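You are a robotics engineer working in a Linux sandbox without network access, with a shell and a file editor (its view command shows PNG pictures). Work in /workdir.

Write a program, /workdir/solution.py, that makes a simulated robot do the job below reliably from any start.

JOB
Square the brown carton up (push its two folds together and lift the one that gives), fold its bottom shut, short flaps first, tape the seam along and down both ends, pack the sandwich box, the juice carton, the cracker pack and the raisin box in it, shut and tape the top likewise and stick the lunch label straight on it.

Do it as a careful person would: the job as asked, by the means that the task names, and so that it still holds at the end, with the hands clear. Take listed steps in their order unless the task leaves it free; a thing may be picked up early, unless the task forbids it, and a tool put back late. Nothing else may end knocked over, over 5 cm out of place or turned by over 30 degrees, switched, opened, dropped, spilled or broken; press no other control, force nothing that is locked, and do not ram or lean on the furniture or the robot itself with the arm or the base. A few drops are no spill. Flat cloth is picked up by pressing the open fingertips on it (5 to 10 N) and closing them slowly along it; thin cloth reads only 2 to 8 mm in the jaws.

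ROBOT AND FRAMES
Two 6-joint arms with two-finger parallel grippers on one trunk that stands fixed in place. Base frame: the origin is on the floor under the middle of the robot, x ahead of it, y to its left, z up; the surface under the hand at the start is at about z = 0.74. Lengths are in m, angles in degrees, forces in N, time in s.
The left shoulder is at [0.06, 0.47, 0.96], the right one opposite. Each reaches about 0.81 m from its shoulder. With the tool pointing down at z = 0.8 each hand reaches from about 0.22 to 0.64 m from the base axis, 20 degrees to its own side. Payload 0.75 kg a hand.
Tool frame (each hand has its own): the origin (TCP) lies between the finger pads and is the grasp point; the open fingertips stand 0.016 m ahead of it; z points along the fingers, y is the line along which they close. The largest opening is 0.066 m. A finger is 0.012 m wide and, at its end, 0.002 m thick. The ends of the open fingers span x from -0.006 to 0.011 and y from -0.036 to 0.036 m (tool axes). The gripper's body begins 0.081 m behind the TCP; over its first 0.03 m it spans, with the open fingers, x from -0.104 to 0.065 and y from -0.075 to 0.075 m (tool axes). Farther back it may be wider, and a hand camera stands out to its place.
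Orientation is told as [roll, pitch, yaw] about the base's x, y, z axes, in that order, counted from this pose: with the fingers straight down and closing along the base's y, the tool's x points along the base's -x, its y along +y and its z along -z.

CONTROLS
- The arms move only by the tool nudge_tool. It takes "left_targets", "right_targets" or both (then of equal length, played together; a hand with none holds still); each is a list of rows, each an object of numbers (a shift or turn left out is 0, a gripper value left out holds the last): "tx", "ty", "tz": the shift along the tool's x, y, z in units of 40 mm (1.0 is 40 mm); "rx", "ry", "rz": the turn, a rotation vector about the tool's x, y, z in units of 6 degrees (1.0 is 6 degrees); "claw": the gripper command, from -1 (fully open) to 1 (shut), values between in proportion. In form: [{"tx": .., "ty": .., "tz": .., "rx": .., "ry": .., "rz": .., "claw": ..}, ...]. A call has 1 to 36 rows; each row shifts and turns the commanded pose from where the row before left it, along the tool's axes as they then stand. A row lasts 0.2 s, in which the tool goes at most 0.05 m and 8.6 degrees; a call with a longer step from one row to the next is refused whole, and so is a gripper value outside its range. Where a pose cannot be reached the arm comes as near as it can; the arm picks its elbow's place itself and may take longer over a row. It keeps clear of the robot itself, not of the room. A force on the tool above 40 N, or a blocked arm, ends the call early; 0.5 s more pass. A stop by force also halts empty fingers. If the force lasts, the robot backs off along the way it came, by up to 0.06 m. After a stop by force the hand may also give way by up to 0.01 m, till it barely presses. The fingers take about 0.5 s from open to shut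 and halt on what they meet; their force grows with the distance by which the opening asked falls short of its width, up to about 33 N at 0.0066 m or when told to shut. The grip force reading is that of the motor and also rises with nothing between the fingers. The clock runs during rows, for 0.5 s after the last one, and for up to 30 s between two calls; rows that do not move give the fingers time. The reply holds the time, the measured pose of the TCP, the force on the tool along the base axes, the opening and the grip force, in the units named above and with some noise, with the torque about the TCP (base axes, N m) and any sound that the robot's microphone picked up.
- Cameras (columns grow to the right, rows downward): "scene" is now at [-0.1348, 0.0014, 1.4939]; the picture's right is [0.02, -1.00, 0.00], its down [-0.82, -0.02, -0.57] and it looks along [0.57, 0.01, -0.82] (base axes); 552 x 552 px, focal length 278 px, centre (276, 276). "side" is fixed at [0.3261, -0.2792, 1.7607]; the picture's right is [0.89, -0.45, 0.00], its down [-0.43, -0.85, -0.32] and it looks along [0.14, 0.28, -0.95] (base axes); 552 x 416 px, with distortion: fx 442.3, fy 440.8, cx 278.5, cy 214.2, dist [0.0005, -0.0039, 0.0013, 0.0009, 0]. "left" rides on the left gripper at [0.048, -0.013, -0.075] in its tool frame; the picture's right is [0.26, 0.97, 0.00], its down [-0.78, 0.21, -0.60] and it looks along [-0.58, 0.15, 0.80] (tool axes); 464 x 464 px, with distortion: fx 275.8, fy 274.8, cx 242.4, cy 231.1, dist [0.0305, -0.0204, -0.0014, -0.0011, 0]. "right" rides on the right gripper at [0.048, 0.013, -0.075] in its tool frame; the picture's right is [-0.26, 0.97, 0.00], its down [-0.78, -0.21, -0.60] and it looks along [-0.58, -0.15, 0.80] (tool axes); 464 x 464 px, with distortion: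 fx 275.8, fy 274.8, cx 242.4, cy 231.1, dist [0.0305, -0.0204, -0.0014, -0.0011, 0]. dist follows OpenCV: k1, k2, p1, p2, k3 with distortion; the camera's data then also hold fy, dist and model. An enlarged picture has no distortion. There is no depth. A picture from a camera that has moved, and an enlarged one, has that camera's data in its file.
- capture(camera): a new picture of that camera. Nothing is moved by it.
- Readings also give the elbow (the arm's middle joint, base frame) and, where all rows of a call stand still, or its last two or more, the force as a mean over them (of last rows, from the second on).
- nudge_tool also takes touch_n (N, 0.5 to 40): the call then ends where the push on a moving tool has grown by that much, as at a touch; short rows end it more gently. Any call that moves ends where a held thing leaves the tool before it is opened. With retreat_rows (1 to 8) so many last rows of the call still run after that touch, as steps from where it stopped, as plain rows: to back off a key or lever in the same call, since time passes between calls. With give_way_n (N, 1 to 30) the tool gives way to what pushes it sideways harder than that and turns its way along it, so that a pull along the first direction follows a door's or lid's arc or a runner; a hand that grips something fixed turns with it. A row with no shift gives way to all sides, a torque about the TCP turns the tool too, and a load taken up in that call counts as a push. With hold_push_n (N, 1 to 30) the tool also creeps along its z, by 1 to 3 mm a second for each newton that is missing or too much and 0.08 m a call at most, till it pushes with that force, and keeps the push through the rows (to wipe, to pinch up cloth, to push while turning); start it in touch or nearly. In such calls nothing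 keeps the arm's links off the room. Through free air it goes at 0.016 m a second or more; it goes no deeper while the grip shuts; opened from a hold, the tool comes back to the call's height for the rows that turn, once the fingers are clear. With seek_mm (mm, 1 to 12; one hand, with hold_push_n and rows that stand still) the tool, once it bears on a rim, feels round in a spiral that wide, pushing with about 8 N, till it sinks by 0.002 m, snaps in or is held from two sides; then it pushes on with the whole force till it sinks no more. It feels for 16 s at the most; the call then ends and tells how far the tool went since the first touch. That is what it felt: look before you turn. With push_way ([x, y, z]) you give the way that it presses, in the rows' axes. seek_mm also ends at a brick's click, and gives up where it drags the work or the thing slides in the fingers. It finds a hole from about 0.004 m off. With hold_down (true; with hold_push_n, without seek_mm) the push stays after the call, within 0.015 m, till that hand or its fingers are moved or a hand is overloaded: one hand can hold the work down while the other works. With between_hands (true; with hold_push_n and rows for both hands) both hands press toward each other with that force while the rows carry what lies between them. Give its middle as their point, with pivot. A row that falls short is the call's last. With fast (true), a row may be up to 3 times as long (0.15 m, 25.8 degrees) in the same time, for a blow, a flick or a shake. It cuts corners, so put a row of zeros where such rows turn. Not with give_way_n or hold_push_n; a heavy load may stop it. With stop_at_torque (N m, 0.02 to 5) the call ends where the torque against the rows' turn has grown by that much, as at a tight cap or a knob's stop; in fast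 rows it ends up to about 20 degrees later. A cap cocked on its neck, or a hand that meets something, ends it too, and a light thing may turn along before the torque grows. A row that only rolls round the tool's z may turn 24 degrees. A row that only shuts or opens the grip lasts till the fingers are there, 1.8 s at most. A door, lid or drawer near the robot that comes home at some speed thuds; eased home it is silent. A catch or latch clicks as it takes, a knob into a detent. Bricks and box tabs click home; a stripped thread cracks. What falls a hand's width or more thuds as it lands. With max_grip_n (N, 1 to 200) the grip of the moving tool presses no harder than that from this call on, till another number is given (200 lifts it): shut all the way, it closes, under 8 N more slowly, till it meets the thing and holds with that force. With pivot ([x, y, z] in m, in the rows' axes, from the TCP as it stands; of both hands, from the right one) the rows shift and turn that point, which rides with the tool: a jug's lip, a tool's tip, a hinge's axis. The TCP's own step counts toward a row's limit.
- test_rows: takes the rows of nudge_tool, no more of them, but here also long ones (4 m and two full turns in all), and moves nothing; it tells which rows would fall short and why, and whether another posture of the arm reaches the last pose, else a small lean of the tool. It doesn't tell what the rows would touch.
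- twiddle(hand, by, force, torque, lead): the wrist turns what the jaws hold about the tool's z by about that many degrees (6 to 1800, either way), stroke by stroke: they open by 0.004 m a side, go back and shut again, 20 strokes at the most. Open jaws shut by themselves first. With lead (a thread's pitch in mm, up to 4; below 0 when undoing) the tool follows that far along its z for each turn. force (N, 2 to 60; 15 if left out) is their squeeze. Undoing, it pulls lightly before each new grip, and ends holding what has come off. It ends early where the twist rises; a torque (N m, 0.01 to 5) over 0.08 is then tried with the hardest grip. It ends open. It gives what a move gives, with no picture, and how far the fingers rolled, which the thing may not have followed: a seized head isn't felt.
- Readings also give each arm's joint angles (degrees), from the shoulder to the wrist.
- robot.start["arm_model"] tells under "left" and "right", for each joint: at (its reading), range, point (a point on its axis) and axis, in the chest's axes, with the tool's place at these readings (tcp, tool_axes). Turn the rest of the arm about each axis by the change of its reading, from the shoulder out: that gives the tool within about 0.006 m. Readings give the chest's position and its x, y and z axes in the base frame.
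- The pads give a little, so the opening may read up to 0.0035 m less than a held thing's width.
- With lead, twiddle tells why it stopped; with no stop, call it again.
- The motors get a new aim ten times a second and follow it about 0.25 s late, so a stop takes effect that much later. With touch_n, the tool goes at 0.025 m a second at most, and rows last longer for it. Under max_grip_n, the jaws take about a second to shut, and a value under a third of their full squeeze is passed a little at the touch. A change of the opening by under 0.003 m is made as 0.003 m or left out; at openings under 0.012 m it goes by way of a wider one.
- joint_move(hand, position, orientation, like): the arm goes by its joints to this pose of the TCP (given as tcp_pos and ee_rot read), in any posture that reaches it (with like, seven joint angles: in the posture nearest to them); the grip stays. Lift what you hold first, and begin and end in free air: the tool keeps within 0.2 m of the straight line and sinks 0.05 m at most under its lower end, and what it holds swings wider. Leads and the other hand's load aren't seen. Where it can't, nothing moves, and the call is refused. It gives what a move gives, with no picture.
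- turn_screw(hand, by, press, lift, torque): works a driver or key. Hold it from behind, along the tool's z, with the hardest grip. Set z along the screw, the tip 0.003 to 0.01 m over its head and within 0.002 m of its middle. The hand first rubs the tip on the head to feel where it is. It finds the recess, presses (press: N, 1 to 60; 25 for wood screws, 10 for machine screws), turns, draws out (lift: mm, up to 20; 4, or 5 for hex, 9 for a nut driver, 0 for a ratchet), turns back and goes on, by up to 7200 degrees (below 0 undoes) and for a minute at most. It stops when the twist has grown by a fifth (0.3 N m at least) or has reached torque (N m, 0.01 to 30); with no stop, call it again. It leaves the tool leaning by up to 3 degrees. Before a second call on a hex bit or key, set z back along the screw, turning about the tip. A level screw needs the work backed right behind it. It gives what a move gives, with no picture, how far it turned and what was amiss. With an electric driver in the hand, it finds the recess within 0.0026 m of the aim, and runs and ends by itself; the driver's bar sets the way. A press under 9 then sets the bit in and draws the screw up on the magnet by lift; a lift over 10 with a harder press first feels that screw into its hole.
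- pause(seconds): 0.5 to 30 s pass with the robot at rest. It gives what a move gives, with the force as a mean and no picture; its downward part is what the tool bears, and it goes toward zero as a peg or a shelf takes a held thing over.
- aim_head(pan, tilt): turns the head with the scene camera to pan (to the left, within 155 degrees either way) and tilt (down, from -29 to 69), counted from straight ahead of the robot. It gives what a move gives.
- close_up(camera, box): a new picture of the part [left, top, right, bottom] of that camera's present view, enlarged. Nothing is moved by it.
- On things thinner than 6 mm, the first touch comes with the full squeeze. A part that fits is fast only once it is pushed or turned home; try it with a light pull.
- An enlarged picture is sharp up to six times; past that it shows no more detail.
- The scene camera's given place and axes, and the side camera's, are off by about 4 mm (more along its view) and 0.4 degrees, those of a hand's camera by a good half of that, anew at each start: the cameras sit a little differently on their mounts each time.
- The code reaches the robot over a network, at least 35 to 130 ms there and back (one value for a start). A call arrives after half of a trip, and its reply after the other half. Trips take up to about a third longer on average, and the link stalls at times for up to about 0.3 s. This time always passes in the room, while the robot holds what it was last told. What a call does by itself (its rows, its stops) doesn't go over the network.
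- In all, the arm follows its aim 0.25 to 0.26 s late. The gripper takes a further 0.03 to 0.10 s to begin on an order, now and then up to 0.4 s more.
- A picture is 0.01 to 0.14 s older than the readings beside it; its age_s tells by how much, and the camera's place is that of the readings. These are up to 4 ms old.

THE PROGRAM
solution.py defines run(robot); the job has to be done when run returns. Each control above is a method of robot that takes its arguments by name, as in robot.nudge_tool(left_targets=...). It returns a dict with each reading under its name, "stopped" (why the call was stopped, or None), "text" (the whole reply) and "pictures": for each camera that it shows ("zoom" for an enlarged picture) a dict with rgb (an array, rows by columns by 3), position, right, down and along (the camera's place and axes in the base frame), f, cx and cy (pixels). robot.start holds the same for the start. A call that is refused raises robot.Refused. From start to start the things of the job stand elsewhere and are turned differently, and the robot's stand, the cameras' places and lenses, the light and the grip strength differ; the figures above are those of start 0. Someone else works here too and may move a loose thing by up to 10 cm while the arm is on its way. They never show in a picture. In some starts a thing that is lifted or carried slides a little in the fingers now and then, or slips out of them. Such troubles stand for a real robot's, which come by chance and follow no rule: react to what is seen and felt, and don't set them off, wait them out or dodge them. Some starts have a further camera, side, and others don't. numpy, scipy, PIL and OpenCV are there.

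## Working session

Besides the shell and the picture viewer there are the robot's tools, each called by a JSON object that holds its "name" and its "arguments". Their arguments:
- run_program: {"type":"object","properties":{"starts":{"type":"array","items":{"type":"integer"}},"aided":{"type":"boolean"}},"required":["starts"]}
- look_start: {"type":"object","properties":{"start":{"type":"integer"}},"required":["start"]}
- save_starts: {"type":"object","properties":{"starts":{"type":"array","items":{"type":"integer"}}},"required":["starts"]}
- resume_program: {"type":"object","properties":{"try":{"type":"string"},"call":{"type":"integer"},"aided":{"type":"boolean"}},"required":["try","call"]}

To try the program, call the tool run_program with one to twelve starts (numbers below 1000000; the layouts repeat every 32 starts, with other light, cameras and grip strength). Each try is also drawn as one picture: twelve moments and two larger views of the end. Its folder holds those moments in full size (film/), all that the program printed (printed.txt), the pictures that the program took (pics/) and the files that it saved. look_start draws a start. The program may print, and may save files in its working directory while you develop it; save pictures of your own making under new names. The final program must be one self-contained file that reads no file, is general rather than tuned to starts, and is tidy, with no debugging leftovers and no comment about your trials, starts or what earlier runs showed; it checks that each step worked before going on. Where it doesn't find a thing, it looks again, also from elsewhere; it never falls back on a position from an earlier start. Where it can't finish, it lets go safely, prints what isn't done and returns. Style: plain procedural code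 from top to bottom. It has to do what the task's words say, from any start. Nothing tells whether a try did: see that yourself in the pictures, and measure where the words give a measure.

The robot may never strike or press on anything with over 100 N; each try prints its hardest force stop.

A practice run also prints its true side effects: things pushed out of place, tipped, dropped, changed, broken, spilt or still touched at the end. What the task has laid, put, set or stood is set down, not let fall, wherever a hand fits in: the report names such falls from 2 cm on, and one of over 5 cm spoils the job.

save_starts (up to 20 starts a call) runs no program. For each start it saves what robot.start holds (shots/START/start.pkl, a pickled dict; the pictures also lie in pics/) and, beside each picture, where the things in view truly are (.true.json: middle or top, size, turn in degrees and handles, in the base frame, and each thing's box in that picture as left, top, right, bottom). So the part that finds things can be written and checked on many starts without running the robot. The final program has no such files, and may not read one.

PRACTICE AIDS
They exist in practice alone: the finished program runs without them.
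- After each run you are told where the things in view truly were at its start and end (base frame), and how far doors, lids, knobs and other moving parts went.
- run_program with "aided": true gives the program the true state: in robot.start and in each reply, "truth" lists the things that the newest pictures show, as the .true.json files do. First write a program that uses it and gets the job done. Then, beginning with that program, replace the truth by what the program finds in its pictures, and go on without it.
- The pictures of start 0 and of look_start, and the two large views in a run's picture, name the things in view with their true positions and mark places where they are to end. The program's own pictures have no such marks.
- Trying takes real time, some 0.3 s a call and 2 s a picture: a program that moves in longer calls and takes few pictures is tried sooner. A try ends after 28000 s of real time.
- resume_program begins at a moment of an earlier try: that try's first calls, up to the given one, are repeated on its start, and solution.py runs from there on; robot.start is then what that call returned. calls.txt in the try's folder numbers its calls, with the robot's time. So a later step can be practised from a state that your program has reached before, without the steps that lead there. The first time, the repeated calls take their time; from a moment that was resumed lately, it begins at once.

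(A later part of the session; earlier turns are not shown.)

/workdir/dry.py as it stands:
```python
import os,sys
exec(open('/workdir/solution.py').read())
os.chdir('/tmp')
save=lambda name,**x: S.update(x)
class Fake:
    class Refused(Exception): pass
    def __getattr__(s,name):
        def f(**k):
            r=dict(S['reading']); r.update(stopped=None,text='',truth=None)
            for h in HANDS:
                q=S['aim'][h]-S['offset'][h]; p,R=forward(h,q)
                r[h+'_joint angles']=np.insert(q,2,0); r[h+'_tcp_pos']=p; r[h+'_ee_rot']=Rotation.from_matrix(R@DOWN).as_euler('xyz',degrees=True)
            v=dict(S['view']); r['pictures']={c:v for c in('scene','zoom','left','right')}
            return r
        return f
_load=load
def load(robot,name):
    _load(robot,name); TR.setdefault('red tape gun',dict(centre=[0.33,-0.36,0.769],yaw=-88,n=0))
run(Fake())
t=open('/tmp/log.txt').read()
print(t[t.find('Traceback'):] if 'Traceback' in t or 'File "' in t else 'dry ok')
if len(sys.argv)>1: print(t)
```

View /workdir/v/lay.png

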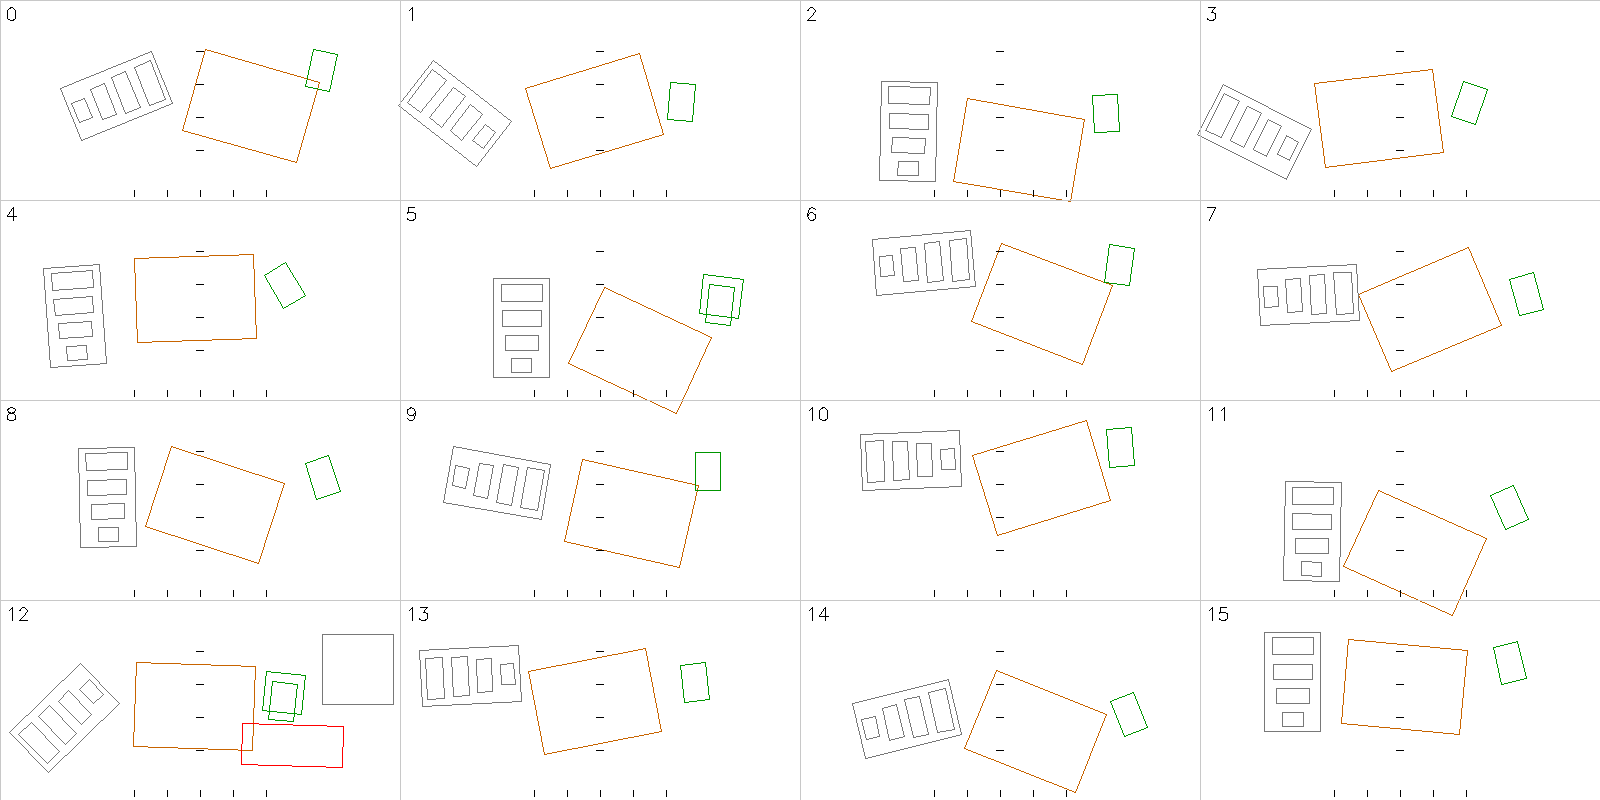

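```bash
cd /workdir && ls && cat mk.sh lg.sh zz.sh
```

```text
__pycache__
cal1.pkl
cal1.py
cal2.py
cal3.py
cal4.py
ck
ck_a.pkl
defl.py
dev.py
dry.py
exp.py
exp_flaps.py
exp_long.py
exp_pinch.py
exp_tape.py
give.py
give2.py
gripview.py
kin.py
lay.py
lg.sh
lib0.py
lib1.py
mk.sh
mont.py
pics
runs
shots
solution.py
src
start0
v
vis0.py
zz.sh
#!/bin/bash
cd /workdir; cat src/[0-8]*.py dev.py ${1:-exp.py} > solution.py; python3 dry.py 2>&1 | tail -${2:-8} | cut -c1-200
d=$(ls -d /workdir/runs/* | tail -1); cut -c1-${1:-220} $d/log.txt
#!/bin/bash
# zz.sh cols size sel : montage of the newest run's non-start pictures; sel = sed range on the list
d=$(ls -d runs/* | tail -1); rm -f v/a.png
fs=$(ls $d/pics/*.png | grep -v -e 000_ | grep -E "${4:-zoom|left|right}" | sed -n "${3:-1,\$}p")
python3 mont.py v/a.png ${1:-3} ${2:-450} $fs
```

```bash
cd /workdir && cat src/00_base.py
```

```text
"""Square up, tape, pack, shut and label a lunch carton with two arms."""
import cv2
import numpy as np
from scipy.ndimage import map_coordinates
from scipy.spatial.transform import Rotation

X, Y, Z = np.eye(3)
TABLE = 0.74
HANDS = ("left", "right")
SIDE = {"left": -1, "right": 1}
S = {}  # what the program knows: readings, commands, calibration


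class Trouble(Exception):
    """A step cannot be done."""


# ---------------------------------------------------------------- geometry

def sind(a):
    return np.sin(np.radians(a))


def cosd(a):
    return np.cos(np.radians(a))


def atand(y, x):
    return np.degrees(np.arctan2(y, x))


def wrap(a, period=360):
    return (a + period / 2) % period - period / 2


def norm(v):
    return float(np.linalg.norm(v))


def unit(v):
    return np.asarray(v, float) / norm(v)


def vec(*v):
    return np.array(v, float)


def rx(a):
    c, s = cosd(a), sind(a)
    return np.array([[1, 0, 0], [0, c, -s], [0, s, c]])


def ry(a):
    c, s = cosd(a), sind(a)
    return np.array([[c, 0, s], [0, 1, 0], [-s, 0, c]])


def rz(a):
    c, s = cosd(a), sind(a)
    return np.array([[c, -s, 0], [s, c, 0], [0, 0, 1]])


def turn(rotvec):
    return Rotation.from_rotvec(rotvec, degrees=True).as_matrix()


def rotvec(R):
    return Rotation.from_matrix(R).as_rotvec(degrees=True)


def heading(azimuth, tilt=90):
    """A direction at this azimuth, tilted this far from straight down."""
    return vec(cosd(azimuth) * sind(tilt), sind(azimuth) * sind(tilt), -cosd(tilt))


def axes(z, x=None, y=None):
    """Tool axes with the fingers along z, and x or y as near as can be to the given one."""
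    z = unit(z)
    if y is not None:
        x = np.cross(y, z)
    x = unit(x - z * np.dot(x, z))
    return np.column_stack([x, np.cross(z, x), z])


def tip_at(point, R):
    """The tool pose that has the fingertips at this point."""
    return point - 0.016 * R[:, 2], R


def blend(a, b, t):
    return a[0] + (b[0] - a[0]) * t, a[1] @ turn(rotvec(a[1].T @ b[1]) * t)


def compose(a, b):
    return a[0] + a[1] @ b[0], a[1] @ b[1]


def inverse(a):
    return -a[1].T @ a[0], a[1].T


def shifted(pose, by):
    return pose[0] + by, pose[1]


# -------------------------------------------------------------- kinematics

DOWN = np.diag([-1.0, 1.0, -1.0])
Q_LOW = vec(-175, -104, 2, -175, -105, -175)
Q_HIGH = vec(175, 70, 178, 175, 126, 175)
UPPER_ARM = vec(0.05955, 0, 0.3)
FOREARM, HAND = 0.3, 0.1997
SAG = vec(0, 0.11, 0.09, 0.5, 0.2, 0.5)  # degrees per N m of the arm's own weight
GIVE = vec(0.76, 0.22, 0.24, 0.65, 0.2, 5.5)  # degrees per N m from outside
FRICTION = vec(0.08, 0.66, 0.4, 0.14, 0.18, 0.12)  # degrees by which a moving joint trails


def shoulder(hand):
    return vec(0.06, -0.47 * SIDE[hand], 0.96)


def bearing(hand, point):
    d = point - shoulder(hand)
    return atand(d[1], d[0])


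def links(hand, q):
    """The joints' axes and places, and the tool's pose."""
    s = SIDE[hand]
    waist = rz(s * q[0])
    upper = waist @ ry(q[1])
    fore = upper @ ry(q[2])
    fork = fore @ rz(s * q[3])
    R = fork @ ry(q[4]) @ rz(s * q[5])
    top = shoulder(hand)
    elbow = top + upper @ UPPER_ARM
    wrist = elbow + FOREARM * fore[:, 2]
    axis = np.array([s * Z, waist[:, 1], waist[:, 1], s * fore[:, 2], fork[:, 1], s * R[:, 2]])
    return axis, np.array([top, top, elbow, wrist, wrist, wrist]), (wrist + HAND * R[:, 2], R)


def forward(hand, q):
    return links(hand, q)[2]


def arm_angles(hand, wrist):
    """The first three joint angles that put the wrist here, or as near as the arm reaches."""
    d, upper = wrist - shoulder(hand), norm(UPPER_ARM)
    c = np.clip((d @ d - upper ** 2 - FOREARM ** 2) / (2 * upper * FOREARM), -1, 1)
    bend, crook = np.degrees(np.arccos(c)), atand(UPPER_ARM[0], UPPER_ARM[2])
    lift = atand(np.hypot(d[0], d[1]), d[2]) - atand(FOREARM * sind(bend), upper + FOREARM * c) - crook
    return vec(SIDE[hand] * atand(d[1], d[0]), lift, bend + crook)


def postures(hand, pose, margin=0.0):
    """The sets of joint angles that reach this pose."""
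    s, wrist = SIDE[hand], pose[0] - HAND * pose[1][:, 2]
    if norm(wrist - shoulder(hand)) > norm(UPPER_ARM) + FOREARM:
        return []
    arm = arm_angles(hand, wrist)
    M = (rz(s * arm[0]) @ ry(arm[1] + arm[2])).T @ pose[1]
    pitch = np.degrees(np.arccos(np.clip(M[2, 2], -1, 1)))
    both = [vec(*arm, s * atand(f * M[1, 2], f * M[0, 2]), f * pitch, s * atand(f * M[2, 1], -f * M[2, 0])) for f in (1, -1)]
    return [q for q in both if np.all(q > Q_LOW + margin) and np.all(q < Q_HIGH - margin)]


def nearest_posture(hand, pose, like):
    found = postures(hand, pose)
    if not found:
        raise Trouble(f"the {hand} hand cannot reach {np.round(pose[0], 3)}")
    return min(found, key=lambda q: np.abs(q - like).sum())


def ease(hand, poses):
    """The posture from which the arm best follows these poses, and how many degrees it has to spare."""
    best = (None, -90)
    for first in postures(hand, poses[0]):
        way = [first]
        for pose in poses[1:]:
            way += sorted(postures(hand, pose), key=lambda q: np.abs(q - way[-1]).sum())[:1]
        if len(way) == len(poses):
            way = np.array(way)
            jump = np.abs(np.diff(way, axis=0)).max(initial=0)
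            spare = min((way - Q_LOW).min(), (Q_HIGH - way).min(), np.abs(way[:, 4]).min() - 10, way[:, 2].min() - 20, 70 - jump)
            best = max(best, (first, min(spare, 25) - np.abs(way[:, [3, 5]]).mean() / 20), key=lambda b: b[1])
    return best


def droop(hand, q):
    """How far the joints give way under the arm's weight and its load."""
    axis, at, (p, R) = links(hand, q)
    top, elbow, wrist = at[1], at[2], at[3]
    masses = [(1, 0.8, top + 0.75 * (elbow - top)), (2, 1.11, elbow + 0.49 * (wrist - elbow)),
              (4, 0.53, wrist + 0.058 * R[:, 2]), (5, 0.59, wrist + R @ vec(-0.024, 0, 0.112))]
    torque = np.zeros(6)
    for last, mass, centre in masses:
        torque[:last + 1] += (np.cross(centre - at, -9.81 * mass * Z) * axis).sum(1)[:last + 1]
    mass, centre = S["load"][hand]
    outside = np.cross(p + R @ centre - at, -9.81 * mass * Z) - np.cross(p + R @ S["point"][hand] - at, S["push"][hand])
    return SAG * torque + GIVE * (outside * axis).sum(1)


# ------------------------------------------------------------------ motion

def call(name, **arguments):
    reply = getattr(S["robot"], name)(**arguments)
    if "left_tcp_pos" in reply:
        S["reading"] = reply
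    return reply


def read_joints(hand):
    return np.delete(S["reading"][hand + "_joint angles"], 2)


def read_pose(hand):
    r = S["reading"]
    return np.array(r[hand + "_tcp_pos"]), Rotation.from_euler("xyz", r[hand + "_ee_rot"], degrees=True).as_matrix() @ DOWN


def corrected(hand, q, pose, offset):
    """A pose as read, put right by the offsets of the joints."""
    return compose(compose(forward(hand, q + offset), inverse(forward(hand, q))), pose)


def pose_of(hand):
    """Where the tool truly is."""
    return corrected(hand, read_joints(hand), read_pose(hand), S["offset"][hand])


def aim_of(hand):
    """Where the tool was last meant to be."""
    return forward(hand, S["aim"][hand])


def width_of(hand):
    return S["reading"][hand + "_gripper_width"]


def force_on(hand):
    return np.array(S["reading"][hand + "_ft_force"])


def begin(robot):
    S.update(robot=robot, reading=robot.start, aim={}, sent={}, lean={}, load={}, offset={}, mount={}, trim={},
             push={}, point={}, order={}, lost={}, head=np.zeros(6), view=None)
    for hand in HANDS:
        S["offset"][hand], S["mount"][hand], S["trim"][hand] = np.zeros(6), np.zeros(6), np.zeros(6)
        S["load"][hand], S["point"][hand] = (0.0, np.zeros(3)), 0.016 * Z
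        take_stock(hand, read_pose(hand))


def take_stock(hand, sent):
    """Start afresh from where the arm has come to rest."""
    S["aim"][hand] = read_joints(hand) + S["offset"][hand]
    S["sent"][hand], S["lean"][hand], S["push"][hand] = sent, np.zeros(6), np.zeros(3)
    S["order"][hand], S["lost"][hand] = read_joints(hand), True


def command_for(hand, q):
    """The joint command that brings the arm truly to q, against sag and friction."""
    order = q - S["offset"][hand] - droop(hand, q) + S["trim"][hand]
    S["lean"][hand] = np.clip(S["lean"][hand] + (order - S["order"][hand]) / 0.15, -1, 1)
    S["aim"][hand], S["order"][hand] = q, order
    return np.clip(order + FRICTION * S["lean"][hand], Q_LOW + 0.2, Q_HIGH - 0.2)


def swing(hand, pose, like=None):
    """Go through free air by the joints."""
    q = nearest_posture(hand, pose, S["aim"][hand] if like is None else like)
    order = command_for(hand, q)
    p, R = forward(hand, order)
    angles = Rotation.from_matrix(R @ DOWN).as_euler("xyz", degrees=True)
    reply = call("joint_move", hand=hand, position=p.tolist(), orientation=angles.tolist(),
                 like=np.insert(order, 2, 0).tolist())
    S["sent"][hand], S["lost"][hand] = (p, R), False
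    if reply["stopped"]:
        take_stock(hand, read_pose(hand))
    return reply["stopped"]


def travel(hand, pose, like=None, arch=0.0, **options):
    """Go through free air, the wrist on a straight line and its joints turning evenly."""
    start, end = S["aim"][hand], nearest_posture(hand, pose, S["aim"][hand] if like is None else like)
    if S["lost"][hand] or start[4] * end[4] < 0 or min(abs(start[4]), abs(end[4])) < 14:
        return swing(hand, pose, end) or ("grip" in options and go(hand, pose, least=3, **options))
    first, orders = aim_of(hand), []
    wrists = [p - HAND * R[:, 2] for p, R in (first, pose)]
    count = int(max(np.abs(end - start).max() / 7, (norm(pose[0] - first[0]) + 2 * arch) / 0.035)) + 1
    for t in np.arange(1, count + 1) / count:
        q, wrist = start + (end - start) * t, wrists[0] + (wrists[1] - wrists[0]) * t
        for _ in range(3):
            q[:3] = arm_angles(hand, wrist)
            wrist = wrist + max(blend(first, pose, t)[0][2] + arch * sind(180 * t) - forward(hand, q)[0][2], 0) * Z
        S["push"][hand] = np.zeros(3)
        orders.append(forward(hand, command_for(hand, q)))
    return play({hand: orders}, {hand: options.pop("grip", None)}, options)


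def row_count(a, b, speed, spin):
    return int(np.ceil(max(norm(b[0] - a[0]) / speed, norm(rotvec(a[1].T @ b[1])) / spin) / 0.2 - 1e-6))


def move(left=None, right=None, speed=0.12, spin=32, rest=0, grip=None, push=None, least=1, **options):
    """Take one hand or both through these poses on straight lines; returns why it stopped early, if it did."""
    ways = {h: [w] if isinstance(w, tuple) else list(w) for h, w in zip(HANDS, (left, right)) if w is not None}
    steps = {h: [] for h in ways}
    last = {h: aim_of(h) for h in ways}
    for goals in zip(*ways.values()):
        n = max([least] + [row_count(last[h], g, speed, spin) for h, g in zip(ways, goals)])
        for h, g in zip(ways, goals):
            steps[h] += [blend(last[h], g, (k + 1) / n) for k in range(n)]
            last[h] = g
    joints, orders = {}, {}
    for h in ways:
        joints[h] = [S["aim"][h]]
        for pose in steps[h]:
            joints[h].append(nearest_posture(h, pose, joints[h][-1]))
    for h in ways:
        orders[h] = []
        pushes = np.linspace(S["push"][h], (push or {}).get(h, S["push"][h]), len(joints[h]))
        for q, S["push"][h] in zip(joints[h][1:], pushes[1:]):
            orders[h].append(forward(h, command_for(h, q)))
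        orders[h] += orders[h][-1:] * rest
    return play(orders, grip or {}, options)


def play(orders, grip, options):
    lines = {h: [S["sent"][h]] for h in orders}
    for goals in zip(*orders.values()):
        n = max([1] + [row_count(lines[h][-1], g, 0.24, 42) for h, g in zip(orders, goals)])
        for h, g in zip(orders, goals):
            lines[h] += [blend(lines[h][-1], g, (k + 1) / n) for k in range(n)]
    total = len(next(iter(lines.values()))) - 1
    for first in range(0, total, 36):
        parts = {h: line[first:first + 37] for h, line in lines.items()}
        targets = {h + "_targets": [as_row(a, b, grip.get(h)) for a, b in zip(part, part[1:])] for h, part in parts.items()}
        reply = call("nudge_tool", **targets, **options)
        stopped = reply["stopped"] or ("out of reach" if "out of reach" in reply["text"] else None)
        for h, part in parts.items():
            S["sent"][h] = part[-1]
            if stopped:
                take_stock(h, read_pose(h))
        if stopped:
            return stopped
    return None


def as_row(a, b, opening):
    step = np.r_[a[1].T @ (b[0] - a[0]) / 0.04, rotvec(a[1].T @ b[1]) / 6]
    row = dict(zip(("tx", "ty", "tz", "rx", "ry", "rz"), step.tolist()))
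    if opening is not None:
        row["claw"] = float(np.clip(1 - 2 * opening / 0.066, -1, 1))
    return row


def go(hand, way, grip=None, push=None, **options):
    return move(**{hand: way}, grip=None if grip is None else {hand: grip}, push=None if push is None else {hand: push}, **options)


def step(hand, by, **options):
    return go(hand, shifted(aim_of(hand), by), **options)


def jaws(hand, opening, rows=3, **options):
    """Open or shut the fingers to this width; returns the width they have come to."""
    call("nudge_tool", **{hand + "_targets": [as_row(S["sent"][hand], S["sent"][hand], opening)] * rows}, **options)
    return width_of(hand)
```

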